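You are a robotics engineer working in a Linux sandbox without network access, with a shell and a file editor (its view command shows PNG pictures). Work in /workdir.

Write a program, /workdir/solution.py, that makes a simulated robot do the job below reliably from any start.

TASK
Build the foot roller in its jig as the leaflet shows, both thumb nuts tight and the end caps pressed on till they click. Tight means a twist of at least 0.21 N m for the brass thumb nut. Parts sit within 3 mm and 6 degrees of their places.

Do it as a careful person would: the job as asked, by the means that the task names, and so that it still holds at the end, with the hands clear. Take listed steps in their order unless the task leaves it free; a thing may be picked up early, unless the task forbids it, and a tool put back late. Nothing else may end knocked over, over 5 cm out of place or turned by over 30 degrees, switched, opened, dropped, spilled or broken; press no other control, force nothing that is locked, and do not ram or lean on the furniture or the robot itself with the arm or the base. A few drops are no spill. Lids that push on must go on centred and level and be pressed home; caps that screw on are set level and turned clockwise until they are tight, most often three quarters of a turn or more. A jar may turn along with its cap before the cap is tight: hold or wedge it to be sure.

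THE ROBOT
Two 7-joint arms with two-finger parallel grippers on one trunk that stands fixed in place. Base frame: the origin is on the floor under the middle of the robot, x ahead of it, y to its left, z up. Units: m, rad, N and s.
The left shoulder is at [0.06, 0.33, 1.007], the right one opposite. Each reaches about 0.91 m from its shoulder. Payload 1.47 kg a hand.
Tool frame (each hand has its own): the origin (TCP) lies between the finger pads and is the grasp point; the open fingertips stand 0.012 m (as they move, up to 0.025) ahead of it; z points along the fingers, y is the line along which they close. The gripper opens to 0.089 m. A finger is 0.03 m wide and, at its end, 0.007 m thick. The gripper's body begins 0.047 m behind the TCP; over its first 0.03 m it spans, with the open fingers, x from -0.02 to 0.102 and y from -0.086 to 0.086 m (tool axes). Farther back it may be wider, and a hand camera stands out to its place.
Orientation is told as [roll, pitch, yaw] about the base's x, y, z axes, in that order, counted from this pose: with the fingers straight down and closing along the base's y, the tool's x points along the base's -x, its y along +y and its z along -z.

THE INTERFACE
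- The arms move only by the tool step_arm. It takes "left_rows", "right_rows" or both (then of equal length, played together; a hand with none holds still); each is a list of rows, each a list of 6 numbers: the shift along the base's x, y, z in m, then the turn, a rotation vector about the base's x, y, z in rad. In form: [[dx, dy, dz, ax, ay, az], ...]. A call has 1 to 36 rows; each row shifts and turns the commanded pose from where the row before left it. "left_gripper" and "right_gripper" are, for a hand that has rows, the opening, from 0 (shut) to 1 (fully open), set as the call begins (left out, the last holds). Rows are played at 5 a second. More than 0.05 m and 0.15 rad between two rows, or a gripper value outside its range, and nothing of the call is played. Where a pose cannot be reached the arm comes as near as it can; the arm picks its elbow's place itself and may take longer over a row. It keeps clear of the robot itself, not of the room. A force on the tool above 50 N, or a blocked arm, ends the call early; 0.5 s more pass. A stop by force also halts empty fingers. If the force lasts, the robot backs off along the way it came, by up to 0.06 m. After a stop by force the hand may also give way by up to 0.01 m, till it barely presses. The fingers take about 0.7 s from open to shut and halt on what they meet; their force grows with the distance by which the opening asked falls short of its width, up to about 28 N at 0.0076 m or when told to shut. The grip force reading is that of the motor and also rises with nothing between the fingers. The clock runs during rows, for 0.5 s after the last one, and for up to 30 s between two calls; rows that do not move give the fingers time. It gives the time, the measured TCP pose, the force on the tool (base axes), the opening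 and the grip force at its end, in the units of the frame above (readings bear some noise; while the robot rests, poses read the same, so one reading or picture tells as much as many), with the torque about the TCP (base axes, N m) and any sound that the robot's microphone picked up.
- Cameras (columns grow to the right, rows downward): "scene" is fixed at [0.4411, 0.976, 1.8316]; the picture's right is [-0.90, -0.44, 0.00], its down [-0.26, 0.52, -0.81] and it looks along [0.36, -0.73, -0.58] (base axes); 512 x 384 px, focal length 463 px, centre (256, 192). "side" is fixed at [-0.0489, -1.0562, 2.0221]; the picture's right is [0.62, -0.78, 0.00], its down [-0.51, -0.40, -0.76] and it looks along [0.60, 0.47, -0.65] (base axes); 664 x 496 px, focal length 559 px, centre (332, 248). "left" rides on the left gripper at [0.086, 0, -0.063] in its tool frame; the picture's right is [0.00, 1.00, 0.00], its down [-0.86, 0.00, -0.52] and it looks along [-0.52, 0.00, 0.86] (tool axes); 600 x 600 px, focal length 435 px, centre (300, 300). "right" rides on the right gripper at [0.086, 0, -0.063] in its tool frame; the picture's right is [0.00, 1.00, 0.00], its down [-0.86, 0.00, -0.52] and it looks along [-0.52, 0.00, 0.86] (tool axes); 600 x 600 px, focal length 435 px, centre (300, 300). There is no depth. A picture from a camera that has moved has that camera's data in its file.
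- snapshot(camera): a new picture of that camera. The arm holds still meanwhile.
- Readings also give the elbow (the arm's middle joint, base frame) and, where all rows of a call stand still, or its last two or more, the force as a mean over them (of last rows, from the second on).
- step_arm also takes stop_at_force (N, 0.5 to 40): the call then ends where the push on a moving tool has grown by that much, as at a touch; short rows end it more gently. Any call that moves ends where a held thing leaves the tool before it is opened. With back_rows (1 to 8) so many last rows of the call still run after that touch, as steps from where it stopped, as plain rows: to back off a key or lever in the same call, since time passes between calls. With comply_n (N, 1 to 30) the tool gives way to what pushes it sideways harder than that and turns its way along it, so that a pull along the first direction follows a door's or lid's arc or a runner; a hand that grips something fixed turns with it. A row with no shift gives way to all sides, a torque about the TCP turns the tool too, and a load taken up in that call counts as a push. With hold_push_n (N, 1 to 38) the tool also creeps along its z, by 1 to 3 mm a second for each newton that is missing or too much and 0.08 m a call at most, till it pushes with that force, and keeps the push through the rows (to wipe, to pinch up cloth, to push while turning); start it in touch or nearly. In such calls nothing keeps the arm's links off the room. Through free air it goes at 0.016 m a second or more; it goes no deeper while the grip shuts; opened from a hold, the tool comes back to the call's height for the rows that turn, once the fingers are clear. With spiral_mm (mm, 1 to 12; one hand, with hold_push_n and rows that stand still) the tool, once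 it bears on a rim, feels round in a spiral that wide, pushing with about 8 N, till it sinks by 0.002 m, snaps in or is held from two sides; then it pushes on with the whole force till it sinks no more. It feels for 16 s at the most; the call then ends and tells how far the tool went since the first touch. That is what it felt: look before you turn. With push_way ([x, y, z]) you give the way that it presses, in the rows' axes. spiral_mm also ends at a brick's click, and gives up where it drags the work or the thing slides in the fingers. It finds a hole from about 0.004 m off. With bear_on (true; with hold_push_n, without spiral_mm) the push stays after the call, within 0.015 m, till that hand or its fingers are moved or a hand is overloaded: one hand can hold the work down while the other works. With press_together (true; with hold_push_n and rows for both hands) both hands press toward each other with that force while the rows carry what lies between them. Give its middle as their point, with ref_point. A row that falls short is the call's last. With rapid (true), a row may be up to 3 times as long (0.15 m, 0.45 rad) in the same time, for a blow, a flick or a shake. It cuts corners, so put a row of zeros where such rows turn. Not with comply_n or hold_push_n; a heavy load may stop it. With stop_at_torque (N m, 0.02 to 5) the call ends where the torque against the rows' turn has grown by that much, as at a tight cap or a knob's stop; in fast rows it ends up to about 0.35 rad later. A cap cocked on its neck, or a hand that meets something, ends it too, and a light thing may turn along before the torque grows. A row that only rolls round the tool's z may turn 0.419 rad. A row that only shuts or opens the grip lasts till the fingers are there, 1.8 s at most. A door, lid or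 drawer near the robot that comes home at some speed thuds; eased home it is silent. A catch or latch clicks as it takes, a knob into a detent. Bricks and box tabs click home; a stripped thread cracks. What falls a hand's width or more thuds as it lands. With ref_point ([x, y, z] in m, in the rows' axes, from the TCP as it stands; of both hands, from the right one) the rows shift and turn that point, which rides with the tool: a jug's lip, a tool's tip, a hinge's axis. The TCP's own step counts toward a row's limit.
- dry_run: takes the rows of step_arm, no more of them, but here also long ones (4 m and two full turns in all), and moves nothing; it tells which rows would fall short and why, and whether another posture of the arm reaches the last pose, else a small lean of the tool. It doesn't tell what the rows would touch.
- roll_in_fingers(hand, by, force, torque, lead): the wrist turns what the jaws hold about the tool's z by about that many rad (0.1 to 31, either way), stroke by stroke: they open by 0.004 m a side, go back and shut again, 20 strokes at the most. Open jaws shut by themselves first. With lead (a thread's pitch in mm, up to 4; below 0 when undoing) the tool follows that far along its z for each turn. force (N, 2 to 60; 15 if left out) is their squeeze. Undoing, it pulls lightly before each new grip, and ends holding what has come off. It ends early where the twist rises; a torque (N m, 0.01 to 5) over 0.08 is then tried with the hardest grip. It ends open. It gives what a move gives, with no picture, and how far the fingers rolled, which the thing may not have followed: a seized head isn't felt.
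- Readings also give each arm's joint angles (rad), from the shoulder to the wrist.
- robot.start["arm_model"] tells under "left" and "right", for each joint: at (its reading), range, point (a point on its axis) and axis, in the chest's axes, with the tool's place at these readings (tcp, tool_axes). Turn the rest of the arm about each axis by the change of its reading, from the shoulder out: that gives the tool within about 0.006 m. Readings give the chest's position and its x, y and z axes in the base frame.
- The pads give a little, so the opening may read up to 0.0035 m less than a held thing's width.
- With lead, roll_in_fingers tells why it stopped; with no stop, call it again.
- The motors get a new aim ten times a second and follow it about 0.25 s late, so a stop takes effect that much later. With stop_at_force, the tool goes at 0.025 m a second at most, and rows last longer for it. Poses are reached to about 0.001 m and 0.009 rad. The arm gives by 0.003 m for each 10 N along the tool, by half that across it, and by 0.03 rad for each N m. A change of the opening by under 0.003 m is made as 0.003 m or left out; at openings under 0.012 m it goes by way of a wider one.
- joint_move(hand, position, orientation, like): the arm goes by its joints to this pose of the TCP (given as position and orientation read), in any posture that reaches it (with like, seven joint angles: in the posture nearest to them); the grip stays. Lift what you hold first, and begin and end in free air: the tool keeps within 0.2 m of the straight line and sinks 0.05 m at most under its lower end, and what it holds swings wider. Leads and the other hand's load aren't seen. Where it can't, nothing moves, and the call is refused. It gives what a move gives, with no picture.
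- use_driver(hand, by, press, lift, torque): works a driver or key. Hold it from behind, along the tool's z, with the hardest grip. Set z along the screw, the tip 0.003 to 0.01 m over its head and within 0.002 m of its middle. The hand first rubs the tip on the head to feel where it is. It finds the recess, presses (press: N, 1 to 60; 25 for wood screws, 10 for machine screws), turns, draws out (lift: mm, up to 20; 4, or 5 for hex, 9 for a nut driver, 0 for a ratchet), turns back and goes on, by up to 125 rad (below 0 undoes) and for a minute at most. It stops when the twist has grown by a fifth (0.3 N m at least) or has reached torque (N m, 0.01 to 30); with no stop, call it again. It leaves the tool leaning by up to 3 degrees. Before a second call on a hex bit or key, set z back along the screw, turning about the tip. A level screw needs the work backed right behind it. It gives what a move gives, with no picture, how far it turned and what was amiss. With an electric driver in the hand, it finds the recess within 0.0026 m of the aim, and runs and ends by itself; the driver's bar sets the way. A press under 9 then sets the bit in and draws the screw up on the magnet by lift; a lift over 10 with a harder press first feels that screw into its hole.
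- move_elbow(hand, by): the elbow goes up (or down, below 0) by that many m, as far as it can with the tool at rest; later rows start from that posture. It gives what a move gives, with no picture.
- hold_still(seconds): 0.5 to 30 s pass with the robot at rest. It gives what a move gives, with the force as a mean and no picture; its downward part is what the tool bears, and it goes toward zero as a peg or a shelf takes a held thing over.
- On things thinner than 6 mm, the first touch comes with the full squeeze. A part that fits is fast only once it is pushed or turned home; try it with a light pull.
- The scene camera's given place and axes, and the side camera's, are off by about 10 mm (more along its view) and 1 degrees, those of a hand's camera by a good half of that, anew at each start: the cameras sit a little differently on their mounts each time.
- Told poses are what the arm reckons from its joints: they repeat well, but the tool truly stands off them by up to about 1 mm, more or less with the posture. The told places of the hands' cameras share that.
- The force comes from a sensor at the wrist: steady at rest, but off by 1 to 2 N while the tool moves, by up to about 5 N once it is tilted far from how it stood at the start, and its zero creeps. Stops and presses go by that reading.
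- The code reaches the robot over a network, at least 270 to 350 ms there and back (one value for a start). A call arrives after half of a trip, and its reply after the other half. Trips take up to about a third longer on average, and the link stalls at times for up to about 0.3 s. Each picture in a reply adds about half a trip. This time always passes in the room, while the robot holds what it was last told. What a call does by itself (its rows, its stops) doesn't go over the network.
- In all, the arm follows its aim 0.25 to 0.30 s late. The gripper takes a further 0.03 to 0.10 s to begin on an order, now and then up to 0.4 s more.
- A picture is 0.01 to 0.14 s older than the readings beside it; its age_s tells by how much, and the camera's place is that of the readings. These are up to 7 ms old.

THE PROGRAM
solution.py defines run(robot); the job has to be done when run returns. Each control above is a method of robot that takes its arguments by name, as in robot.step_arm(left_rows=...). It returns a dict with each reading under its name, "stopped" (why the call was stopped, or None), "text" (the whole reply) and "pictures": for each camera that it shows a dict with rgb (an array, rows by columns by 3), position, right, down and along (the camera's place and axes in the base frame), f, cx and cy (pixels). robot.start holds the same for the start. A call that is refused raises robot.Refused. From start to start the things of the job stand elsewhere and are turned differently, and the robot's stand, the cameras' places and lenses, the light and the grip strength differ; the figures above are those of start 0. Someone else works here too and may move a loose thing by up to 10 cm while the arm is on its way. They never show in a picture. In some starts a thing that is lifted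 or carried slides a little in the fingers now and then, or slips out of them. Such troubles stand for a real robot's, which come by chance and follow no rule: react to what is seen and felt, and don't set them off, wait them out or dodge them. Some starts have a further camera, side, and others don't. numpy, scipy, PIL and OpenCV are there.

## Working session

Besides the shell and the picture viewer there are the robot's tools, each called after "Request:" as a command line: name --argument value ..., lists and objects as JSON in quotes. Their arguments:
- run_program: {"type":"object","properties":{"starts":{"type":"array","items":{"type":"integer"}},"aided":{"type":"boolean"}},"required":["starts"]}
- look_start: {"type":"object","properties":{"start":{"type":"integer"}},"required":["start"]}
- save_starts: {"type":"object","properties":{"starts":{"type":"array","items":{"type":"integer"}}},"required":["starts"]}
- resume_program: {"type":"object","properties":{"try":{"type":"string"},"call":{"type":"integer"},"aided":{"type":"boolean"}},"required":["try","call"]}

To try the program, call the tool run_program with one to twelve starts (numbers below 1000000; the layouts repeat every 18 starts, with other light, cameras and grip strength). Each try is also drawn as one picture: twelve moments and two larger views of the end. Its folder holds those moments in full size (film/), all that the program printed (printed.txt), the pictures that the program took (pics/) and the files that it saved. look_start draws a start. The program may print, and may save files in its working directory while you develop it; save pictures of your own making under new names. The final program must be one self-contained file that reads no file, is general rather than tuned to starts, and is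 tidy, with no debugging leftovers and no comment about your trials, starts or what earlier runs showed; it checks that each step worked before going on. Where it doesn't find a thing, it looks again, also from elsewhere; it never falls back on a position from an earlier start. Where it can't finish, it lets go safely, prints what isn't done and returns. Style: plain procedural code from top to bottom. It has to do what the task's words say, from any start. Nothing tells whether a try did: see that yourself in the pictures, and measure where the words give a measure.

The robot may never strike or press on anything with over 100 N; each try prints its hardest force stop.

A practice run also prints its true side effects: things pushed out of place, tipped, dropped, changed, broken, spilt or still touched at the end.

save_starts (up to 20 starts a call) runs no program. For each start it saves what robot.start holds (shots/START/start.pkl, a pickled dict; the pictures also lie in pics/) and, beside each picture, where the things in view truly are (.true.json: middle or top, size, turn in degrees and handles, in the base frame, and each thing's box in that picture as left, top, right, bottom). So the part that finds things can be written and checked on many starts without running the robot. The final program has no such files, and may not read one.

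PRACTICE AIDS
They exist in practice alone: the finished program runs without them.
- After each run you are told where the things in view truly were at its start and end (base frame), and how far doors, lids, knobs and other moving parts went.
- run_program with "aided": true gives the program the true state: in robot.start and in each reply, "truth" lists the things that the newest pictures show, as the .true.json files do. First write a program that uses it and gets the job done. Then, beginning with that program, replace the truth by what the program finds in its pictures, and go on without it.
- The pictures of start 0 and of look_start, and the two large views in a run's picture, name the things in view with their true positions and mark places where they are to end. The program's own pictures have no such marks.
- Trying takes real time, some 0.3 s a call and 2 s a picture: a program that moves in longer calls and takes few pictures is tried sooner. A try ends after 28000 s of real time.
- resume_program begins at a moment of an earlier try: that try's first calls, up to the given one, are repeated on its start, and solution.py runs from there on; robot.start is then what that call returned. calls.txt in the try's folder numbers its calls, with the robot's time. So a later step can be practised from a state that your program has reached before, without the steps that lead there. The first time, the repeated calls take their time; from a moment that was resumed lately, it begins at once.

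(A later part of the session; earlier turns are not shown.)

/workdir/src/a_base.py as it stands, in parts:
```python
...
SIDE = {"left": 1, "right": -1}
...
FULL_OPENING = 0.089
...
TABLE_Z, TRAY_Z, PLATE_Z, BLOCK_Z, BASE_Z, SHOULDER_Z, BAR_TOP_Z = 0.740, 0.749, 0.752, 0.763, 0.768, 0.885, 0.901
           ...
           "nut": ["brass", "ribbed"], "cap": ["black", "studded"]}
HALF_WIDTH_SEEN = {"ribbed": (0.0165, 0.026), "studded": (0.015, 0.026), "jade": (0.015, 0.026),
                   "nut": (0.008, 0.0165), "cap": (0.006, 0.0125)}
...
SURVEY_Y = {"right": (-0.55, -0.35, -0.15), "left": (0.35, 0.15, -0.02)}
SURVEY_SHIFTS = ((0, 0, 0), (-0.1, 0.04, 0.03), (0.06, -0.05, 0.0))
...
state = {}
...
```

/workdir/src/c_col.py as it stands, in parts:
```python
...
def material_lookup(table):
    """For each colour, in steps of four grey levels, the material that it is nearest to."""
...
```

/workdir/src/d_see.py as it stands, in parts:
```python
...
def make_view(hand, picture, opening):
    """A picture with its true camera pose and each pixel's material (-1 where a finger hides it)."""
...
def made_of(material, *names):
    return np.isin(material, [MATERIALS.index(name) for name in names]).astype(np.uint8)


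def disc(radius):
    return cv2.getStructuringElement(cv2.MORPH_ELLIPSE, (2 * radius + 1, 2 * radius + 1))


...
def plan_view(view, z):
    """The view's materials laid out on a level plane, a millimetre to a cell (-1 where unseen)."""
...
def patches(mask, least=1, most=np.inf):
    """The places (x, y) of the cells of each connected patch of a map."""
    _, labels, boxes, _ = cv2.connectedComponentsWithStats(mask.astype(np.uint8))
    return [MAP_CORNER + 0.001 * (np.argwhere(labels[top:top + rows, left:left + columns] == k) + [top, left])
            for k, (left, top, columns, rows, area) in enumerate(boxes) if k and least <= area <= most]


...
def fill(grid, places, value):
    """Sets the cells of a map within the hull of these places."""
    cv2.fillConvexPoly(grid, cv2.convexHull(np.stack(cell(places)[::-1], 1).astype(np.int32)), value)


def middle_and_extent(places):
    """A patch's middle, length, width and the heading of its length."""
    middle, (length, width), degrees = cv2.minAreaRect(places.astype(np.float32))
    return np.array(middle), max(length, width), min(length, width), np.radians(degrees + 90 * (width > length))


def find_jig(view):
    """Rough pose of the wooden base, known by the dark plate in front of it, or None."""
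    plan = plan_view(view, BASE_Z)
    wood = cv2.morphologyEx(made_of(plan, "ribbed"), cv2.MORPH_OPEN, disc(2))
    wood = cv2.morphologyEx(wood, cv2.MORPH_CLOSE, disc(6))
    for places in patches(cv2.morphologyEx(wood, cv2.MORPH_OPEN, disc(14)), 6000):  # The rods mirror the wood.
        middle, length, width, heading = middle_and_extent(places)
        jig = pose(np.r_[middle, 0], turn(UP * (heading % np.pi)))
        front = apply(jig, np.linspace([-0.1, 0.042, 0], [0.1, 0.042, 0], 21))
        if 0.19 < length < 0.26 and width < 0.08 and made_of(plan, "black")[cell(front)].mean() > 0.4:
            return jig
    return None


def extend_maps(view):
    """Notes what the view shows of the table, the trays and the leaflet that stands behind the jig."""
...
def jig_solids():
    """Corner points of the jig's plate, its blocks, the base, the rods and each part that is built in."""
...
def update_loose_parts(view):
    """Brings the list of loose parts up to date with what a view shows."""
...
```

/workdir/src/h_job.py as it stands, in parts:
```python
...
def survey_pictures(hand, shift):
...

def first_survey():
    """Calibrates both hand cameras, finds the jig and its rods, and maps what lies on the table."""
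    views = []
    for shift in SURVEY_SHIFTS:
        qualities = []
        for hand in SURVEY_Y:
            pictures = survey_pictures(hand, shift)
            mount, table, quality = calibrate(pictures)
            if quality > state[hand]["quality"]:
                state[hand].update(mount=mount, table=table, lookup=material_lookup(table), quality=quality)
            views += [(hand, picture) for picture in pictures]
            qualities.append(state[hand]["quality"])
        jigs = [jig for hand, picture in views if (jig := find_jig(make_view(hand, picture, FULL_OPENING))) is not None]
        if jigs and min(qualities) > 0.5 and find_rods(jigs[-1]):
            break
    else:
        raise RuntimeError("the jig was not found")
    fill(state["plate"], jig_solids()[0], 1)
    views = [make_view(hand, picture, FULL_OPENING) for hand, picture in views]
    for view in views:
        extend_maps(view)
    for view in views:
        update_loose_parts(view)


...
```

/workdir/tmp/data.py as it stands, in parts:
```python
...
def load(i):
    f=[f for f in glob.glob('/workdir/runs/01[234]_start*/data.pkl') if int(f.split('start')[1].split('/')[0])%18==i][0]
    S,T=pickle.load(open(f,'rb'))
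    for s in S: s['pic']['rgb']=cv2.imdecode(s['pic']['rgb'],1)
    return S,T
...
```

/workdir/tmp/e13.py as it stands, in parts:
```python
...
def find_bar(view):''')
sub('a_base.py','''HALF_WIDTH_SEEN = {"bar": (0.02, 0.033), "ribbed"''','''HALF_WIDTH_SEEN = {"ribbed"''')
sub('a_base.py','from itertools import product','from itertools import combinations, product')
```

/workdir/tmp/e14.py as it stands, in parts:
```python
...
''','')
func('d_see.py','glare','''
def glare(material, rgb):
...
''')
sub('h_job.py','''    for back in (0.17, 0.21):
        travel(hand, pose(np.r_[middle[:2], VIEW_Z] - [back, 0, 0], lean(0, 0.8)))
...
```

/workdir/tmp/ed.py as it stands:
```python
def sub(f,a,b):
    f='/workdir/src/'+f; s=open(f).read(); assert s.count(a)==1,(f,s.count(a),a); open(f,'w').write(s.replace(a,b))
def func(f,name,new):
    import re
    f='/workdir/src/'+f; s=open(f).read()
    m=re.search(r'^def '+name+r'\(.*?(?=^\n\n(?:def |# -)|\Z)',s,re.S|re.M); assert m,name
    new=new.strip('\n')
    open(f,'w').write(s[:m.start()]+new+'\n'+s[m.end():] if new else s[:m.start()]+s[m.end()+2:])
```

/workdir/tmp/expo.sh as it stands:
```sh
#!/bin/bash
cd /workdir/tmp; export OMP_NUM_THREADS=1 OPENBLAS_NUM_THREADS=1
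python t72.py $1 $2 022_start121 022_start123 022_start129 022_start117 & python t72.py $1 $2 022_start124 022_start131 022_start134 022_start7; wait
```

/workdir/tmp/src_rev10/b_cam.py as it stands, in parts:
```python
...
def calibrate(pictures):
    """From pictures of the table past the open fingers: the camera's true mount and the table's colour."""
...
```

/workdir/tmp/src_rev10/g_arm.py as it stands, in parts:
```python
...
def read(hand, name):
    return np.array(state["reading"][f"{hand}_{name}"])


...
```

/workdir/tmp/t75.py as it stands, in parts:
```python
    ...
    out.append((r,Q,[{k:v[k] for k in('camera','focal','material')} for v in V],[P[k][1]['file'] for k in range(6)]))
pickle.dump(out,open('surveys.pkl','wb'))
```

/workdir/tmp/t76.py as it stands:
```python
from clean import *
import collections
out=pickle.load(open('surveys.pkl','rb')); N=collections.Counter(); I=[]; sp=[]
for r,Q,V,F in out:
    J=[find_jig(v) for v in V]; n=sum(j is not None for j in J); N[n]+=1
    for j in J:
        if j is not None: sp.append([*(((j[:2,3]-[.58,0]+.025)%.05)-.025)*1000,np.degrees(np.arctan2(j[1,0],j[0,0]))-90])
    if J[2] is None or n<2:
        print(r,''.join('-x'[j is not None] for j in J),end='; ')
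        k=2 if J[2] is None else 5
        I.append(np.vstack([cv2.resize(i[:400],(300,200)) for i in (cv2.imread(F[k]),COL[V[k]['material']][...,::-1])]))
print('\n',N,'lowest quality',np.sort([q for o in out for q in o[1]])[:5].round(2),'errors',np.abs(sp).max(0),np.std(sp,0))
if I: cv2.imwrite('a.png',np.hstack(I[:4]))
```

```bash
cd /workdir/tmp && python - <<'E'
from ed import *
sub('d_see.py','if 0.19 < length < 0.26 and width < 0.08','if 0.2 < length < 0.24 and width < 0.08')
E
python t76.py; (time ./expo.sh n0 0; ./expo.sh n244 244; python t73.py n0 n244) 2>&1 | cut -c1-250
```

```text
022_start124 ------; 023_start142 --x---; 028_start160 --x---; 036_start178 --x---; 036_start187 -----x; 037_start196 --x---; 
 Counter({2: 40, 3: 35, 1: 5, 0: 1}) lowest quality [0.55 0.57 0.59 0.59 0.6 ] errors [5.    7.5   2.045] [1.617 1.738 0.316]

real	1m34.853s
user	2m57.191s
sys	0m3.347s
== n0 jig [(3, 3), (3, 2), (2, 3), (3, 0), (2, 2), (1, 3), (0, 2), (2, 1)] 
maps cm2 (+,-) table/tray/leaflet [[(0, 0), (0, 0), (0, 0)], [(0, 0), (0, 0), (0, 0)], [(0, 0), (0, 0), (0, 0)], [(0, 0), (0, 0), (0, 0)], [(0, 0), (0, 0), (0, 0)], [(0, 0), (0, 0), (0, 0)], [(0, 0), (0, 0), (0, 0)], [(0, 0), (0, 0), (0, 0)]] 
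cal [(0.0, 0.65), (0.0, 0.77), (0.0, 0.67), (0.0, 0.67), (0.0, 0.8), (0.0, 0.84), (0.0, 0.94), (0.0, 0.77), (0.0, 0.77), (0.0, 0.91), (0.0, 0.69), (0.0, 0.85), (0.0, 0.7), (0.0, 0.57), (0.0, 0.99), (0.0, 0.86)]
find bar 83 -0 +18; nut 252 -0 +0; cap 278 -0 +0; ribbed 313 -0 +0; studded 440 -0 +0; jade 171 -0 +0;
fit bar 11 mm 0.00/0.00 deg 0.0 score 0.95>0.95 min 0.93>0.93
fit cap 16 mm 0.00/0.00 deg 0.0 score 0.98>0.98 min 0.98>0.98
fit jade 18 mm 0.01/0.02 deg 0.0 score 0.92>0.92 min 0.87>0.87
fit nut 16 mm 0.00/0.00 deg 0.0 score 0.99>0.99 min 0.98>0.98
fit ribbed 38 mm 0.00/0.00 deg 0.0 score 0.93>0.93 min 0.78>0.78
fit studded 54 mm 0.00/0.00 deg 0.0 score 0.84>0.84 min 0.00>0.00
measure bar 30 mm 0.00/0.00 deg 0.0 score 0.96>0.96 min 0.88>0.88
measure cap 48 mm 0.00/0.00 deg 0.0 score 0.96>0.96 min 0.90>0.90
measure jade 49 mm 0.00/0.00 deg 0.0 score 0.89>0.89 min 0.69>0.69
measure nut 48 mm 0.00/0.00 deg 0.0 score 0.91>0.91 min 0.72>0.72
measure ribbed 103 mm 0.00/0.00 deg 0.0 score 0.95>0.95 min 0.59>0.59
measure still bar 8 mm 0.00/0.00 deg 0.0 score 0.79>0.79 min 0.16>0.16
measure still cap 16 mm 0.00/0.00 deg 0.0 score 0.94>0.94 min 0.87>0.87
measure still jade 16 mm 0.00/0.00 deg 0.0 score 0.81>0.81 min 0.61>0.61
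measure still nut 16 mm 0.00/0.00 deg 0.0 score 0.89>0.89 min 0.80>0.80
measure still ribbed 33 mm 0.00/0.00 deg 0.0 score 0.87>0.87 min 0.29>0.29
measure still studded 49 mm 0.00/0.00 deg 0.0 score 0.70>0.70 min 0.21>0.21
measure studded 148 mm 0.00/0.00 deg 0.0 score 0.75>0.75 min 0.00>0.00
rods 114 mm 0.00/0.00 deg 0.0 score 0.98>0.98 min 0.00>0.00
rods bar 32 mm 0.00/0.00 deg 0.0 score 1.00>1.00 min 1.00>1.00
seat bar 8 min 1.00
seat jade 16 min 0.92
seat ribbed 32 min 0.99
seat studded 48 min 0.87
== n244 jig [(3, 3), (3, 2), (2, 2), (3, 1), (2, 1), (1, 3), (0, 2), (2, 2)] 
maps cm2 (+,-) table/tray/leaflet [[(0, 2), (0, 9), (0, 0)], [(0, 10), (0, 10), (0, 0)], [(0, 12), (51, 10), (0, 0)], [(0, 15), (35, 9), (368, 0)], [(0, 12), (143, 2), (73, 1)], [(0, 22), (198, 8), (0, 0)], [(0, 8), (0, 13), (1, 0)], [(0, 5), (44, 14
cal [(0.0, 0.65), (0.0, 0.77), (0.0, 0.67), (0.0, 0.67), (0.0, 0.8), (0.0, 0.84), (0.0, 0.94), (0.0, 0.76), (0.0, 0.77), (0.0, 0.91), (0.0, 0.69), (0.0, 0.85), (0.0, 0.7), (0.0, 0.57), (0.0, 0.99), (0.0, 0.86)]
find bar 83 -0 +19; nut 252 -13 +8; cap 278 -1 +0; ribbed 313 -1 +9; studded 440 -4 +0; jade 171 -3 +0; +nut:117:2(0.72 -0.40) +nut:117:50(0.69 -0.45) +ribbed:121:5(0.71 -0.26) +nut:121:112(0.56 -0.25) +nut:121:124(0.56 -0.32) +ribbed:124:2(0.66 -0.3
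fit bar 11 mm 0.23/0.43 deg 0.5 score 0.95>0.81 min 0.93>0.56
fit cap 16 mm 0.08/0.12 deg 0.0 score 0.98>0.97 min 0.98>0.96
fit jade 18 mm 0.14/0.42 deg 0.5 score 0.92>0.87 min 0.87>0.71
fit nut 16 mm 0.11/0.21 deg 0.0 score 0.99>0.99 min 0.98>0.94
fit ribbed 38 mm 0.12/3.38 deg 0.0 score 0.93>0.91 min 0.78>0.80
fit studded 54 mm 0.04/0.12 deg 0.2 score 0.84>0.83 min 0.00>0.00
measure bar 30 mm 0.02/0.10 deg 0.2 score 0.96>0.93 min 0.88>0.79
measure cap 48 mm 0.02/1.60 deg 2.1 score 0.96>0.96 min 0.90>0.90
measure jade 49 mm 0.03/1.07 deg 6.3 score 0.89>0.89 min 0.69>0.67
measure nut 48 mm 0.04/4.55 deg 15.2 score 0.91>0.92 min 0.72>0.81
measure ribbed 103 mm 0.04/1.37 deg 0.6 score 0.95>0.95 min 0.59>0.59
measure still bar 8 mm 0.00/0.00 deg 0.0 score 0.79>0.77 min 0.16>0.16
measure still cap 16 mm 0.00/0.00 deg 0.0 score 0.94>0.94 min 0.87>0.87
measure still jade 16 mm 0.00/0.00 deg 0.0 score 0.81>0.81 min 0.61>0.63
measure still nut 16 mm 0.00/0.00 deg 0.0 score 0.89>0.91 min 0.80>0.81
measure still ribbed 33 mm 0.00/0.00 deg 0.0 score 0.87>0.86 min 0.29>0.29
measure still studded 49 mm 0.00/0.00 deg 0.0 score 0.70>0.70 min 0.21>0.22
measure studded 148 mm 0.02/2.35 deg 4.4 score 0.75>0.75 min 0.00>0.00
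rods 114 mm 0.08/2.07 deg 0.0 score 0.98>0.96 min 0.00>0.00
rods bar 32 mm 0.19/1.77 deg 0.0 score 1.00>0.91 min 1.00>0.00
seat bar 8 min 1.00
seat jade 16 min 0.96
seat ribbed 32 min 0.97
seat studded 48 min 0.82
```

```bash
cd /workdir/tmp && python - <<'E'
from ed import *
sub('d_see.py','if 0.2 < length < 0.24 and width < 0.08','if 0.19 < length < 0.26 and width < 0.08')
E
cat > t77.py <<'E'
from clean import *
out=pickle.load(open('surveys.pkl','rb'))
L=[]
for r,Q,V,F in out:
    for k,view in enumerate(V):
        j=find_jig(view)
        if j is None: continue
        plan = plan_view(view, BASE_Z)
        wood = cv2.morphologyEx(made_of(plan, "ribbed"), cv2.MORPH_OPEN, disc(2))
        wood = cv2.morphologyEx(wood, cv2.MORPH_CLOSE, disc(6))
        for places in patches(cv2.morphologyEx(wood, cv2.MORPH_OPEN, disc(14)), 6000):
            m,l,w,h=middle_and_extent(places)
            if np.allclose(m,j[:2,3]):
                e=(((j[:2,3]-[.58,0]+.025)%.05)-.025)*1000
                if not .2<l<.24 or abs(e).max()>6: print(r,k,round(l,3),round(w,3),e)
E
python t77.py; grep -n "def measure_rods" -A48 ../src/e_fit.py
```

```text
021_start111 1 0.2 0.053 [ 1.5 -8. ]
022_start117 5 0.202 0.054 [5. 7.]
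022_start121 4 0.193 0.053 [-1.5 11.5]
022_start123 4 0.203 0.055 [-0.5  7.5]
022_start124 1 0.193 0.051 [  0.098 -12.472]
022_start124 2 0.197 0.051 [0.5 2.5]
022_start124 5 0.195 0.051 [-1.5 10.5]
023_start142 1 0.199 0.052 [ -0.  -10.5]
023_start142 5 0.197 0.052 [-1.  10.5]
023_start143 4 0.195 0.051 [-3.5 12.5]
023_start147 1 0.195 0.053 [  2.5 -12.5]
023_start148 5 0.199 0.052 [0.  7.5]
028_start156 4 0.191 0.052 [-3.  12.5]
028_start157 4 0.191 0.052 [-3.406 15.492]
028_start159 4 0.191 0.057 [ 1.083 11.419]
028_start160 1 0.193 0.051 [  0.5 -12.5]
028_start160 5 0.192 0.052 [ 2. 12.]
028_start161 4 0.191 0.052 [-1.  12.5]
028_start163 5 0.203 0.06 [3.395 6.981]
031_start171 5 0.202 0.052 [-1.  7.]
031_start174 4 0.195 0.052 [-2.  11.5]
031_start175 4 0.191 0.052 [-1.  12.5]
036_start178 1 0.198 0.053 [  0.5 -11. ]
036_start178 5 0.193 0.052 [-1.  11.5]
036_start179 4 0.197 0.052 [-3.   9.5]
036_start183 1 0.195 0.053 [  1.5 -11.5]
037_start195 4 0.197 0.056 [-0.32   9.954]
037_start196 5 0.195 0.052 [-1.  10.5]
037_start197 4 0.195 0.052 [ 1.488 10.464]
112:def measure_rods(view, rods, guess, within):
113-    """Fits the frame to the shiny tips of these rods and notes its pose. Returns whether they were seen."""
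114-    spread = np.array([0.003, 0.003, 0.0004, 0.005])
115-    tips = np.array([[[ROD_OFFSETS[rod], 0, TIP_Z[rod]]] for rod in rods])
116-    rims = np.array([ring(TIP_RADII[rod], 0, 24) for rod in rods])
117-
118-    def moved(change):
119-        *shift, yaw = change * spread
120-        return pose(guess[:3, 3] * [1, 1, 0] + shift, turn(UP * yaw) @ guess[:3, :3])
121-
122-    def pixels_at(change, size, shifts=0):
123-        return pixels_of(view, apply(moved(change), tips + size * rims) + shifts)
124-
125-    shifts = np.mgrid[-within:within:0.0005, -within:within:0.0005, 0:1].reshape(3, -1, 1, 1).transpose(1, 2, 3, 0)
126-    starts = [np.array([0, 0, 0, yaw]) for yaw in ([0] if len(rods) == 1 else np.arange(-6, 6.1, 1.5))]
127-    shine = np.array([np.percentile(sample(view["light"], pixels_at(start, 0.6, shifts))
128-                                    - sample(view["light"], pixels_at(start, 1.4, shifts)), 25, axis=-1)
129-                      for start in starts])
130-    total = np.sqrt(np.maximum(shine, 0)).sum(2)
131-    start, shift = np.unravel_index(total.argmax(), total.shape)
132-    bright = shine[start, shift] > 0.04
133-    if bright.sum() < (len(rods) + 1) // 2:
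134-        return False
135-    tips, rims = tips[bright], rims[bright]
136-    change = starts[start] + np.r_[shifts[shift, 0, 0] / spread[:3], 0]
137-    for reach in (2, 1.5):
138-        pixels = pixels_at(change, 1).reshape(-1, 2)
139-        normals = unit(pixels_at(change, 1.2).reshape(-1, 2) - pixels)
140-        offsets, rise = steps_along(view["light"], pixels, normals, reach)
141-        edges = pixels + peaks(offsets, -rise)[0][:, None] * normals
142-        change = robust_step(lambda trial: ((pixels_at(trial, 1).reshape(-1, 2) - edges) * normals).sum(1), change, 2.0)
143-    state["jig"] = moved(change)
144-    return True
```

```bash
cd /workdir/tmp && python - <<'E'
from ed import *
func('h_job.py','first_survey','''def first_survey():
    """Calibrates both hand cameras, finds the jig and its rods, and maps what lies on the table."""
    taken = []
    for shift, least_quality in zip(SURVEY_SHIFTS, (0.5, 0.45, 0.35)):
        for hand in SURVEY_Y:
            pictures = survey_pictures(hand, shift)
            mount, table, quality = calibrate(pictures)
            if quality > state[hand]["quality"]:
                state[hand].update(mount=mount, table=table, lookup=material_lookup(table), quality=quality)
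            taken += [(hand, picture) for picture in pictures]
        views = [make_view(hand, picture, FULL_OPENING) for hand, picture in taken]
        jigs = [jig for jig in map(find_jig, reversed(views)) if jig is not None]
        if all(state[hand]["quality"] > least_quality for hand in SIDE) and any(map(find_rods, jigs)):
            break
    else:
        raise RuntimeError("the jig was not found")
    fill(state["plate"], jig_solids()[0], 1)
    for view in views:
        extend_maps(view)
    for view in views:
        update_loose_parts(view)
''')
sub('a_base.py','HALF_WIDTH_SEEN = {','# The least and the most half width of the patch that a round part shows as, however it lies.\nHALF_WIDTH_SEEN = {')
E
python t76.py; cd /workdir; cat src/e_fit.py | sed -n 1,110p; cat src/g_arm.py
```

```text
036_start187 -----x; 
 Counter({3: 54, 2: 26, 1: 1}) lowest quality [0.55 0.57 0.59 0.59 0.6 ] errors [ 5.    15.492  2.045] [1.634 4.061 0.324]


# ---------------------------------------------------------------- measuring a part

def outer_points(kind):
    """Points whose hull is the part's outline; z is a round part's axis, +x the bar's squarer end."""
    if kind != "bar":
        return np.vstack([ring(radius, z) for radius, z in PROFILE[kind]])
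    return np.vstack([ring(radius - inset, z) + [end * (0.1075 - radius), side * (0.025 - radius), 0]
                      for end, radius in BAR_CORNERS for side in (1, -1) for inset, z in BAR_EDGE])


def in_sight(view, pixels):
    return map_coordinates(view["material"], pixels.T[::-1], order=0, cval=-1) >= 0


def outline_points(kind, frame, view):
    """Evenly spread points of the part (its own frame) on its outline in the view, with outward normals."""
    points = outer_points(kind)
    pixels = pixels_of(view, apply(frame, points))
    order = cv2.convexHull(pixels.astype(np.float32), returnPoints=False).ravel()
    points, steps = points[np.r_[order, order[0]]], np.diff(pixels[np.r_[order, order[0]]], axis=0)
    travelled = np.r_[0, np.cumsum(np.linalg.norm(steps, axis=1))]
    wanted = np.linspace(0, travelled[-1], 160 if kind == "bar" else 72, endpoint=False)
    spread = np.stack([np.interp(wanted, travelled, column) for column in points.T], 1)
    return spread, unit(steps[np.searchsorted(travelled, wanted, "right") - 1])[:, ::-1] * [1, -1]


def hole_points(kind, frame, view):
    """Points round the holes that face the camera, with outward normals."""
    facing = unit(view["camera"][:3, 3] - frame[:3, 3]) @ frame[:3, 2]
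    if kind not in HOLE or abs(facing) < 0.6:
        return np.zeros((0, 3)), np.zeros((0, 2))
    rim = ring(*HOLE[kind]) * [1, 1, np.sign(facing)]
    rings = np.array([rim + [x, 0, 0] for x in (ROD_OFFSETS if kind == "bar" else [0])])
    pixels = pixels_of(view, apply(frame, rings))
    return rings.reshape(-1, 3), unit(pixels - pixels.mean(1, keepdims=True)).reshape(-1, 2)


def outside_of(kind, view):
    """An image that rises from a part to what is behind it.

    A nut's face may look like wood, but its rim does not; a cap mirrors the table's colour, but stays darker.
    """
    other = 1.0 - made_of(view["material"], *MADE_OF[kind])
    if kind == "nut":
        return cv2.GaussianBlur(other + 0.3 * made_of(view["material"], "ribbed"), (0, 0), 1.0)
    other = cv2.GaussianBlur(other, (0, 0), 2.5)
    return 0.4 * other + 0.8 * view["light"] if kind == "cap" else other


def bore_evidence(kind, frame, view):
    """Above zero if a nut or cap shows a dark bore in its foot, below zero if it shows one in its closed top."""
    facing = unit(view["camera"][:3, 3] - frame[:3, 3]) @ frame[:3, 2]
    rings = np.array([ring(radius, np.sign(facing) * SIZE[kind][1]) for radius in (0.002, 0.0053)])
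    inner, outer = np.median(sample(view["light"], pixels_of(view, apply(frame, rings))), axis=1)
    return -np.sign(facing) * np.clip(outer - inner - 0.1, 0, 0.2) * (abs(facing) > 0.3)


def sheen_evidence(frame, view):
    """Above zero if the light on a cap's side runs in bands along its axis."""
    facing = ring(1, 0) @ frame[:3, :3].T @ unit(view["camera"][:3, 3] - frame[:3, 3]) > 0.6
    if facing.sum() < 7:
        return 0
    side = np.array([ring(SIZE["cap"][0], z)[facing] for z in np.linspace(-0.005, 0.003, 5)])
    light = sample(view["light"], pixels_of(view, apply(frame, side)))
    return light.mean(0).std() - 2 * light.std(0).mean()


def find_edges(kind, frame, view, outside, reach):
    """The part's visible outline and hole points, their normals, the edges near them, and which were found."""
    results = []
    scale = view["focal"] / np.linalg.norm(view["camera"][:3, 3] - frame[:3, 3])
    for features, image, least in ((outline_points, outside, 0.05), (hole_points, view["light"], 0.02)):
        points, normals = features(kind, frame, view)
        pixels = pixels_of(view, apply(frame, points))
        offsets, rise = steps_along(image, pixels, normals, max(3, round(reach * scale)))
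        contrast = sample(view["contrast"], pixels[:, None] + offsets[:, None] * normals[:, None])
        offsets, _ = peaks(offsets, rise * contrast * (1 - 0.5 * (offsets / offsets[-1]) ** 2))
        edges = pixels + offsets[:, None] * normals
        found = (rise.max(1) > least) & in_sight(view, edges + 3 * normals)
        visible = in_sight(view, pixels + 3 * normals)
        results.append([column[visible] for column in (points, normals / scale, edges, found)])
    return [np.concatenate(columns) for columns in zip(*results)]


def measure(kind, guess, views, spread, axes=np.eye(3), reach=0.009):
    """Fits a part's pose to views; spread says how far the guess may be off (3 shifts, 3 turns, in these axes).

    Returns the pose and the share of its visible outline that lies on edges.
    """
    outsides = [outside_of(kind, view) for view in views]

    def moved(change):
        shift, rotation = (change * spread).reshape(2, 3) @ axes.T
        return pose(guess[:3, 3] + shift, turn(rotation) @ guess[:3, :3])

    def gaps(change):
        frame = moved(change)
        return np.concatenate([((pixels_of(view, apply(frame, points)) - edges) * normals).sum(1)[found]
                               for view, (points, normals, edges, found) in zip(views, seen)])

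    change = np.zeros(6)
    for within in (reach, reach, reach / 2, 0.003, 0.003, 0.0025):
        seen = [find_edges(kind, moved(change), view, outside, within) for view, outside in zip(views, outsides)]
        change = robust_step(gaps, change, within / 3)
    change = robust_step(gaps, change, 0.0003)
    visible = sum(len(points) for points, _, _, _ in seen)
    return moved(change), np.exp(-(gaps(change) / 0.0015) ** 2).sum() / max(visible, 30 * len(views))



# ---------------------------------------------------------------- moving the arms

def read(hand, name):
    return np.array(state["reading"][f"{hand}_{name}"])


def tool(hand):
    """The hand's measured pose."""
    return pose(read(hand, "position"), Rotation.from_euler("xyz", read(hand, "orientation")).as_matrix() @ TOOL_DOWN)


def aim(hand):
    """The hand's commanded pose."""
    return state[hand]["aim"]


def note(hand, reply, target):
    """Keeps the readings of a move and where the hand is aimed now. Returns whether the move ended early."""
    state["reading"].update(reply)
    state["clicks"] += "heard: snap" in reply["text"]
    state[hand]["aim"] = tool(hand) if reply["stopped"] or "out of reach" in reply["text"] else target
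    return bool(reply["stopped"])


def take_picture(hand):
    return state["robot"].snapshot(camera=hand)["pictures"][hand]


def look(hand):
    return make_view(hand, take_picture(hand), read(hand, "width"))


def rows_along(path):
    return [[*(end[:3, 3] - start[:3, 3]).tolist(), *rotation_between(start, end).tolist()]
            for start, end in zip(path, path[1:])]


def follow(hand, path, **options):
    """Moves through poses that lie close together. Returns whether it was stopped."""
    for first in range(0, len(path), 36):
        part = path[first:first + 36]
        if note(hand, state["robot"].step_arm(**{f"{hand}_rows": rows_along([aim(hand)] + part)}, **options), part[-1]):
            return True
    return False


def line(start, end, stride=0.025):
    """Poses that lead from one to another in even steps."""
    shift, rotation = end[:3, 3] - start[:3, 3], rotation_between(start, end)
    count = int(max(np.linalg.norm(shift) / stride, np.linalg.norm(rotation) / 0.12)) + 1
    return [pose(start[:3, 3] + share * shift, turn(share * rotation) @ start[:3, :3])
            for share in np.arange(1, count + 1) / count]


def lines(start, stations, stride=0.025):
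    return [frame for one, other in zip([start] + stations, stations) for frame in line(one, other, stride)]


def glide(hand, *stations):
    """Moves in straight lines through some poses and comes to rest. Returns whether it got to the last."""
    follow(hand, lines(aim(hand), [*stations, stations[-1]]))
    return is_at(hand, stations[-1])


def lower(hand, z, stride, force):
    """Goes straight down to a height or till it meets something."""
    start = aim(hand)
    if follow(hand, line(start, at_height(start, z), stride), stop_at_force=force):
        state[hand]["aim"] = at_height(start, tool(hand)[2, 3])


def set_opening(hand, width):
    follow(hand, [aim(hand)], **{f"{hand}_gripper": width / FULL_OPENING})


def holds(hand):
    """Whether the fingers squeeze something."""
    return read(hand, "width") > 0.008 and read(hand, "gripper_force") > 10


def spans(hand, kind):
    """Whether the fingers are as far apart as a part is wide."""
    return abs(read(hand, "width") - 2 * SIZE[kind][0]) < 0.004


def is_at(hand, target, within=0.005):
    return (np.linalg.norm(tool(hand)[:3, 3] - target[:3, 3]) < within
            and np.linalg.norm(rotation_between(tool(hand), target)) < 10 * within)


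def raised(frame, z):
    """A pose of the hand, lifted if need be so that its lowest point is at that height."""
    half = corners(*hand_boxes(0.04)).reshape(-1, 3)
    return shifted(frame, UP * max(z - apply(frame, np.vstack([half, half * [1, -1, 1]]))[:, 2].min(), 0))


def within_reach(hand, frame):
    """A pose, drawn toward the shoulder if it is too far out."""
    inward = unit((shoulder(hand) - frame[:3, 3]) * [1, 1, 0])
    for _ in range(100):
        if stretch(hand, frame) <= LONGEST_STRETCH:
            break
        frame = shifted(frame, 0.003 * inward)
    return frame


def go_upright(hand, target):
    """Moves up or down, as straight as the reach allows."""
    if not is_at(hand, target):
        follow(hand, [within_reach(hand, frame) for frame in line(aim(hand), target) + [target]])


def lift_clear(hand):
    go_upright(hand, raised(aim(hand), CLEAR_Z))


def move_by_joints(hand, target):
    """Swings the arm to a pose, into its easiest posture there. Returns whether it got there."""
    side = SIDE[hand]
    posture = [float(-side * bearing(hand, target[:3, 3])), 0.3, 0, 1.3, 0, 0.8, float(side * wrist_spin(hand, target))]
    position = target[:3, 3].tolist()
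    orientation = Rotation.from_matrix(target[:3, :3] @ TOOL_DOWN).as_euler("xyz").tolist()
    try:
        reply = state["robot"].joint_move(hand=hand, position=position, orientation=orientation, like=posture)
    except state["robot"].Refused:
        return False
    note(hand, reply, target)
    return is_at(hand, target)


def is_in_reach(hand, stations):
    """Whether the arm, from its present posture, can follow straight lines through these poses."""
    rows = rows_along([aim(hand)] + stations)
    return len(rows) <= 36 and "every row is in reach" in state["robot"].dry_run(**{f"{hand}_rows": rows})["text"]


def fly(hand, target):
    """Takes a hand over all that is on the table to a pose. Returns whether it got there."""
    lift_clear(hand)
    above = within_reach(hand, raised(target, CLEAR_Z))
    high_up = pose([0.6, 0.33 * SIDE[hand], 1.15], lean(0, 0.9))
    if (move_by_joints(hand, above) or is_in_reach(hand, [above]) and glide(hand, above)
            or move_by_joints(hand, high_up) and move_by_joints(hand, above)):
        go_upright(hand, target)
    arrived = is_at(hand, within_reach(hand, target))
    if not arrived:
        state[hand]["failed"].append(target)
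    return arrived


def park(hand):
    """Takes a hand out to its side, unless it is there and clear of the table."""
    x, y, z = tool(hand)[:3, 3]
    if x > 0.46 or SIDE[hand] * y < 0.48 or z < 1.05:
        fly(hand, pose([0.42, 0.56 * SIDE[hand], 1.1], lean(0, CAMERA_PITCH)))


def travel(hand, target):
    """Like fly, with the other hand out of the way."""
    park("left" if hand == "right" else "right")
    return fly(hand, target)


def carry(hand, kind, target, onward):
    """Takes the held part to a pose, no higher than the things on the way demand. Returns success.

    Where the arm could not follow that way and go on through the onward poses, it goes by its joints.
    """
    start = aim(hand)
    route = np.array([start] + line(start, at_height(target, start[2, 3]), 0.02))
    part = np.vstack([outer_points(kind) * [share, 1, 1] for share in np.linspace(0, 1, 7)])
    points = np.vstack([hand_points(kind, 0), apply(state["held"], part)])
    levels = maximum_filter1d(start[2, 3] + 0.02 - headroom(points, route, height_maps()[1]), 7)
    levels[-1] = max(levels[-1], target[2, 3])
    levels = np.minimum(np.maximum.accumulate(levels), np.maximum.accumulate(levels[::-1])[::-1])
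    stations = [within_reach(hand, frame) for frame in [*map(at_height, route, levels), target]]
    if route[:, 2, 2].max() < -0.6 and is_in_reach(hand, stations[:-2:2] + stations[-2:] + onward):
        glide(hand, *stations)
    return holds(hand) and (is_at(hand, stations[-1]) or travel(hand, target)) and holds(hand)
```

```bash
cd /workdir; cat src/f_plan.py
```

```text
# ---------------------------------------------------------------- choosing grips

def shoulder(hand):
    return np.array(state["reading"]["chest position"]) + [0.06, 0.33 * SIDE[hand], 0]


def bearing(hand, places):
    """The heading from the shoulder to a place."""
    apart = places - shoulder(hand)
    return np.arctan2(apart[..., 1], apart[..., 0])


def wrist_spin(hand, tools):
    """How far the camera's side of the hand is turned from facing away from the shoulder."""
    spin = np.arctan2(tools[..., 0, 1], -tools[..., 1, 1]) - bearing(hand, tools[..., :3, 3])
    return (spin + np.pi) % (2 * np.pi) - np.pi


def stretch(hand, tools):
    """Distance from shoulder to wrist joint; that joint sits 0.247 m behind the TCP and 0.076 m aside."""
    apart = shoulder(hand) - tools[..., :3, 3] + 0.247 * tools[..., :3, 2]
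    along = (apart * tools[..., :3, 2]).sum(-1)
    return np.hypot(along, np.sqrt((apart ** 2).sum(-1) - along ** 2) - 0.076)


def strain(hand, tools):
    """How awkward poses are for an arm; infinite where it cannot take them or lift out of them."""
    reach = np.maximum(stretch(hand, tools), stretch(hand, pose(0.05 * UP) @ tools))
    spin, tilt = wrist_spin(hand, tools), np.arccos(np.clip(-tools[..., 2, 2], -1, 1))
    wrist = tools[..., :3, 3] - 0.247 * tools[..., :3, 2]
    possible = ((reach < LONGEST_STRETCH) & (np.abs(spin) + 0.7 * tilt < 2.7)
                & (wrist[..., 0] > 0.25) & (wrist[..., 2] - 0.076 * np.sin(tilt) > 0.855))
    for failed in state[hand]["failed"]:
        possible &= ((np.linalg.norm(tools[..., :2, 3] - failed[:2, 3], axis=-1) > 0.1)
                     | (np.linalg.norm(tools[..., :3, :3] - failed[:3, :3], axis=(-2, -1)) > 0.45))
    return np.where(possible, (np.maximum(reach - 0.58, 0) / 0.04) ** 2 + 0.4 * spin ** 2, np.inf)


def height_maps(without=None, margin=4):
    """How high things stand on the table, widened by a narrow margin (mm) and by a generous one."""
    heights = np.where(state["tray"], TRAY_Z, TABLE_Z).astype(np.float32)
    loose = [apply(frame, outer_points(kind)) for kind, frame in state["loose"] if frame is not without]
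    for points in sorted(jig_solids() + loose, key=lambda points: points[:, 2].max()):
        fill(heights, points, points[:, 2].max())
    heights = np.maximum(heights, TABLE_Z + np.minimum(6 * distance_inside(state["leaflet"]), 0.35))
    return cv2.dilate(heights, disc(margin)), cv2.dilate(heights, disc(10))


def hand_points(kind, spare):
    """Points all through the room that the hand takes up as it opens by spare round a part."""
    (low, high), (wide_low, wide_high) = hand_boxes(2 * SIZE[kind][0]), hand_boxes(2 * SIZE[kind][0] + spare)
    grids = [np.meshgrid(*[np.linspace(a, b, int((b - a) / 0.012) + 2) for a, b in zip(*box)])
             for box in zip(np.minimum(low, wide_low), np.maximum(high, wide_high))]
    half = np.vstack([np.stack(grid, -1).reshape(-1, 3) for grid in grids])
    return np.vstack([half, half * [1, -1, 1]])


def headroom(points, tools, heights):
    """For each pose of the hand, how far these points of it stay above the things on the table."""
    placed = points @ tools[:, :3, :3].transpose(0, 2, 1) + tools[:, None, :3, 3]
    return (placed[..., 2] - heights[cell(placed)]).min(1)


def crowding(kind, tools, heights, spare):
    """A cost for each pose of a hand that opens by spare round a part; infinite where it meets something."""
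    touches, is_close = (headroom(hand_points(kind, spare), tools, grid) < 0.0012 for grid in heights)
    return np.where(touches, np.inf, 1.5 * is_close)


def grip(kind, axes, bite, gap=None, along=0.0):
    """A part's pose in the tool frame when gripped with these tool axes.

    Its axis crosses the pads at bite behind the fingertips, and the fingers end at gap above its foot.
    """
    width = 2 * SIZE[kind][0]
    place = [along, 0, 0] - axes[:, 2] * (fingertip_z(width) - bite)
    if gap is not None:
        pad = corners(*hand_boxes(width))[0]
        place[2] = gap - SIZE[kind][1] - (np.vstack([pad, pad * [1, -1, 1]]) @ axes[2]).min()
    return np.linalg.inv(pose(place, axes))


def grips(kind):
    """All the grips for a kind of part, and a cost for each."""
    if kind == "bar":
        choices = [(grip(kind, turn([roll, 0, 0]) @ lean(heading, tilt), 0.012, 0.0025, along),
                    3 * (tilt - 0.4) ** 2 + 15 * abs(along) + 40 * abs(roll))
                   for heading in (0, np.pi) for tilt in (-0.3, 0, 0.2, 0.4, 0.6, 0.8)
                   for along in (0, 0.046, -0.046) for roll in (0, 0.2, -0.2)]
    else:
        gap, least_bite = (0.01, 0.006) if kind in ROLLERS else (0.0025, 0.004)
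        choices = [(grip(kind, lean(0, tilt), bite, gap), 4 * (abs(tilt) - 0.55) ** 2 + 2 * (tilt < 0) + extra)
                   for tilt in (0.4, 0.55, 0.7, 0.85, 0.95, 1.1, 1.22, 1.4, -0.65, -0.85, -1.05)
                   for bite, extra in ((np.clip(0.015 / abs(np.tan(tilt)), least_bite, 0.02), 0), (least_bite, 2))]
        choices.append((grip(kind, lean(0, np.pi / 2), 0.006), 2))
        if kind in ROLLERS:
            choices.append((grip(kind, turn([np.pi / 2, 0, 0]), 0.008), 2))
        else:
            choices += [(held @ UPSIDE_DOWN, cost + 600 * max(held[0, 3], 0)) for held, cost in choices]
    return np.array([held for held, _ in choices]), np.array([cost for _, cost in choices])


def alike(kind, frame):
    """The poses in which a part looks and works the same as in this one."""
    if kind == "bar":
        return frame[None]
    x, y, z = frame[:3, 2]
    level = pose(frame[:3, 3], turn(UP * np.arctan2(y, x)) @ turn([0, np.arctan2(np.hypot(x, y), z), 0]))
    return np.array([level @ pose(np.zeros(3), turn(UP * spin) @ turn([flip, 0, 0]))
                     for flip in ((0, np.pi) if kind in ROLLERS else (0,)) for spin in np.arange(24) * np.pi / 12])


def hand_poses(hand, kind, frame, helds, heights, spare):
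    """For each grip, the poses of the hand with the part at frame, and their costs."""
    tools = alike(kind, frame)[None] @ np.linalg.inv(helds)[:, None]
    costs = strain(hand, tools)
    for row_tools, row_costs in zip(tools, costs):
        possible = np.isfinite(row_costs)
        row_costs[possible] += crowding(kind, row_tools[possible], heights, spare)
    return tools, costs


def best_pose(hand, kind, frame, held, heights, spare, near=None):
    """The best pose of the hand with the part at frame, turned little from near if given; None without one."""
    (tools,), (costs,) = hand_poses(hand, kind, frame, held[None], heights, spare)
    if near is not None:
        costs += 20 * np.linalg.norm(tools[:, :3, :3] - near[:3, :3], axis=(1, 2))
    return tools[costs.argmin()] if np.isfinite(costs.min()) else None


def resting(kind, place, axes):
    """The pose of a part that rests with these axes on the table or, if it overlaps one, on a tray or the plate."""
    outline = outer_points(kind) @ axes.T
    footprint = cell(place[:2] + outline[:, :2] * (1 if kind == "bar" else 0.5))
    ground = PLATE_Z if state["plate"][cell(place)] else TRAY_Z if state["tray"][footprint].any() else TABLE_Z
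    return pose(np.r_[place[:2], ground - outline[:, 2].min()], axes)


def resting_places(kind, heights):
    """Poses in which a part can be laid down on the free table in front of the jig."""
    headings = [turn(UP * angle) for angle in np.arange(6 if kind in ROLLERS else 12) * np.pi / 6]
    postures = headings if kind == "bar" else [np.eye(3)] + [heading @ turn([0, np.pi / 2, 0]) for heading in headings]
    places = []
    for axes in postures:
        frames = [resting(kind, state["jig"][:2, 3] + offset, axes) for offset in RESTING_OFFSETS]
        outlines = [cell(apply(frame, outer_points(kind))) for frame in frames]
        places += [frame for frame, at in zip(frames, outlines)
                   if state["table"][at].all() and heights[1][at].max() < TABLE_Z + 0.001][:2]
    return places


def plan_move(kind, frame, goal):
    """The hand and grip to take a part with, and where to lay it down if it takes two grips to the goal."""
    helds, ease = grips(kind)
    heights = height_maps(frame)

    def costs_at(place, spare):
        return np.array([hand_poses(hand, kind, place, helds, heights, spare)[1].min(1) for hand in SIDE])

    start, end = costs_at(frame, PICK_SPARE) + ease, costs_at(goal, PLACE_SPARE)
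    askew, camera_below, from_below = np.abs(helds[:, 1, 2]) > 0.1, helds[:, 0, 2] < -0.35, helds[:, 2, 2] > -0.1
    end[:, askew | camera_below | from_below] = np.inf
    options = [(start + end, None)]
    if (start + end).min() > 8 and start.min() < np.inf:
        for place in resting_places(kind, heights):
            between = costs_at(place, PICK_SPARE)
            onward = (between + ease + end).min() + 4
            options.append((start + between + onward, place))
            if kind in ("nut", "cap") and onward < np.inf:
                above = shifted(place, 0.012 * UP)
                options.append((start + costs_at(above, PLACE_SPARE) + onward + 5, above))
    costs, place = min(options, key=lambda option: option[0].min())
    hand, choice = np.unravel_index(costs.argmin(), costs.shape)
    return (list(SIDE)[hand], helds[choice], place) if np.isfinite(costs.min()) else None


def plan_pinch(kind, frame, margin):
    """A hand, its pose and its spare opening to catch a part that is hemmed in, by any side. None without one.

    The pose lies 3 mm farther ahead than the map allows: there is that much room under the side bar's edge.
    """
    upright, heights = resting(kind, frame[:3, 3], np.eye(3)), height_maps(frame, margin)
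    options = []
    for bite, gap, spare, hand in product(np.arange(-4, 7, 2) / 1000, (0.0025, 0.007), (PICK_SPARE, 0.01), SIDE):
        helds = np.array([grip(kind, lean(0, tilt), bite, gap) for tilt in (0.55, 0.75, 0.93)])
        tools, costs = hand_poses(hand, kind, upright, helds, heights, spare)
        cost = costs.min() + 1000 * (gap - bite) - 300 * spare
        options.append((cost, hand, tools.reshape(-1, 4, 4)[costs.argmin()], spare))
    cost, hand, target, spare = min(options, key=lambda option: option[0])
    return (hand, shifted(target, 0.003 * np.cross(UP, target[:3, 1])), spare) if np.isfinite(cost) else None


def plan_plate_pinch(kind, frame):
    """Like plan_pinch, for a small part on the front of the jig's plate.

    With its camera turned away from the rollers, the hand can go down close along them.
    """
    plate = at_height(state["jig"], PLATE_Z)
    along, out, _ = apply(np.linalg.inv(plate), frame[:3, 3])
    target = plate @ pose([along, 0.044, 0.0035], lean(np.pi / 2, -0.28)) @ pose([0, 0, -fingertip_z(0.02)])
    hands = [hand for hand in SIDE if stretch(hand, raised(target, BAR_TOP_Z + 0.06)) < LONGEST_STRETCH]
    if not (hands and kind in ("nut", "cap") and abs(along) < 0.12 and 0.02 < out < 0.055):
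        return None
    return min(hands, key=lambda hand: abs(wrist_spin(hand, target))), target, PICK_SPARE
```

```bash
cd /workdir && sed -i '1{/^$/d}' src/g_arm.py && tmp/build.sh && awk 'length>120' solution.py; python - <<'E'
import ast,re
s=open('/workdir/solution.py').read(); t=ast.parse(s)
names=[]
for n in t.body:
    if isinstance(n,ast.FunctionDef): names.append(n.name)
    elif isinstance(n,ast.Assign): names+=[x.id for tt in n.targets for x in ast.walk(tt) if isinstance(x,ast.Name)]
    elif isinstance(n,(ast.Import,ast.ImportFrom)): names+=[a.asname or a.name for a in n.names]
print('unused',[n for n in names if len(re.findall(r'\b'+n+r'\b',s))<2]); print('3 blank lines',s.count('\n\n\n\n'))
E
rm -rf tmp/src_rev11; cp -r src tmp/src_rev11; cp solution.py tmp/sol_rev11_clean.py
```

```text
1516 solution.py
unused ['run']
3 blank lines 0
```

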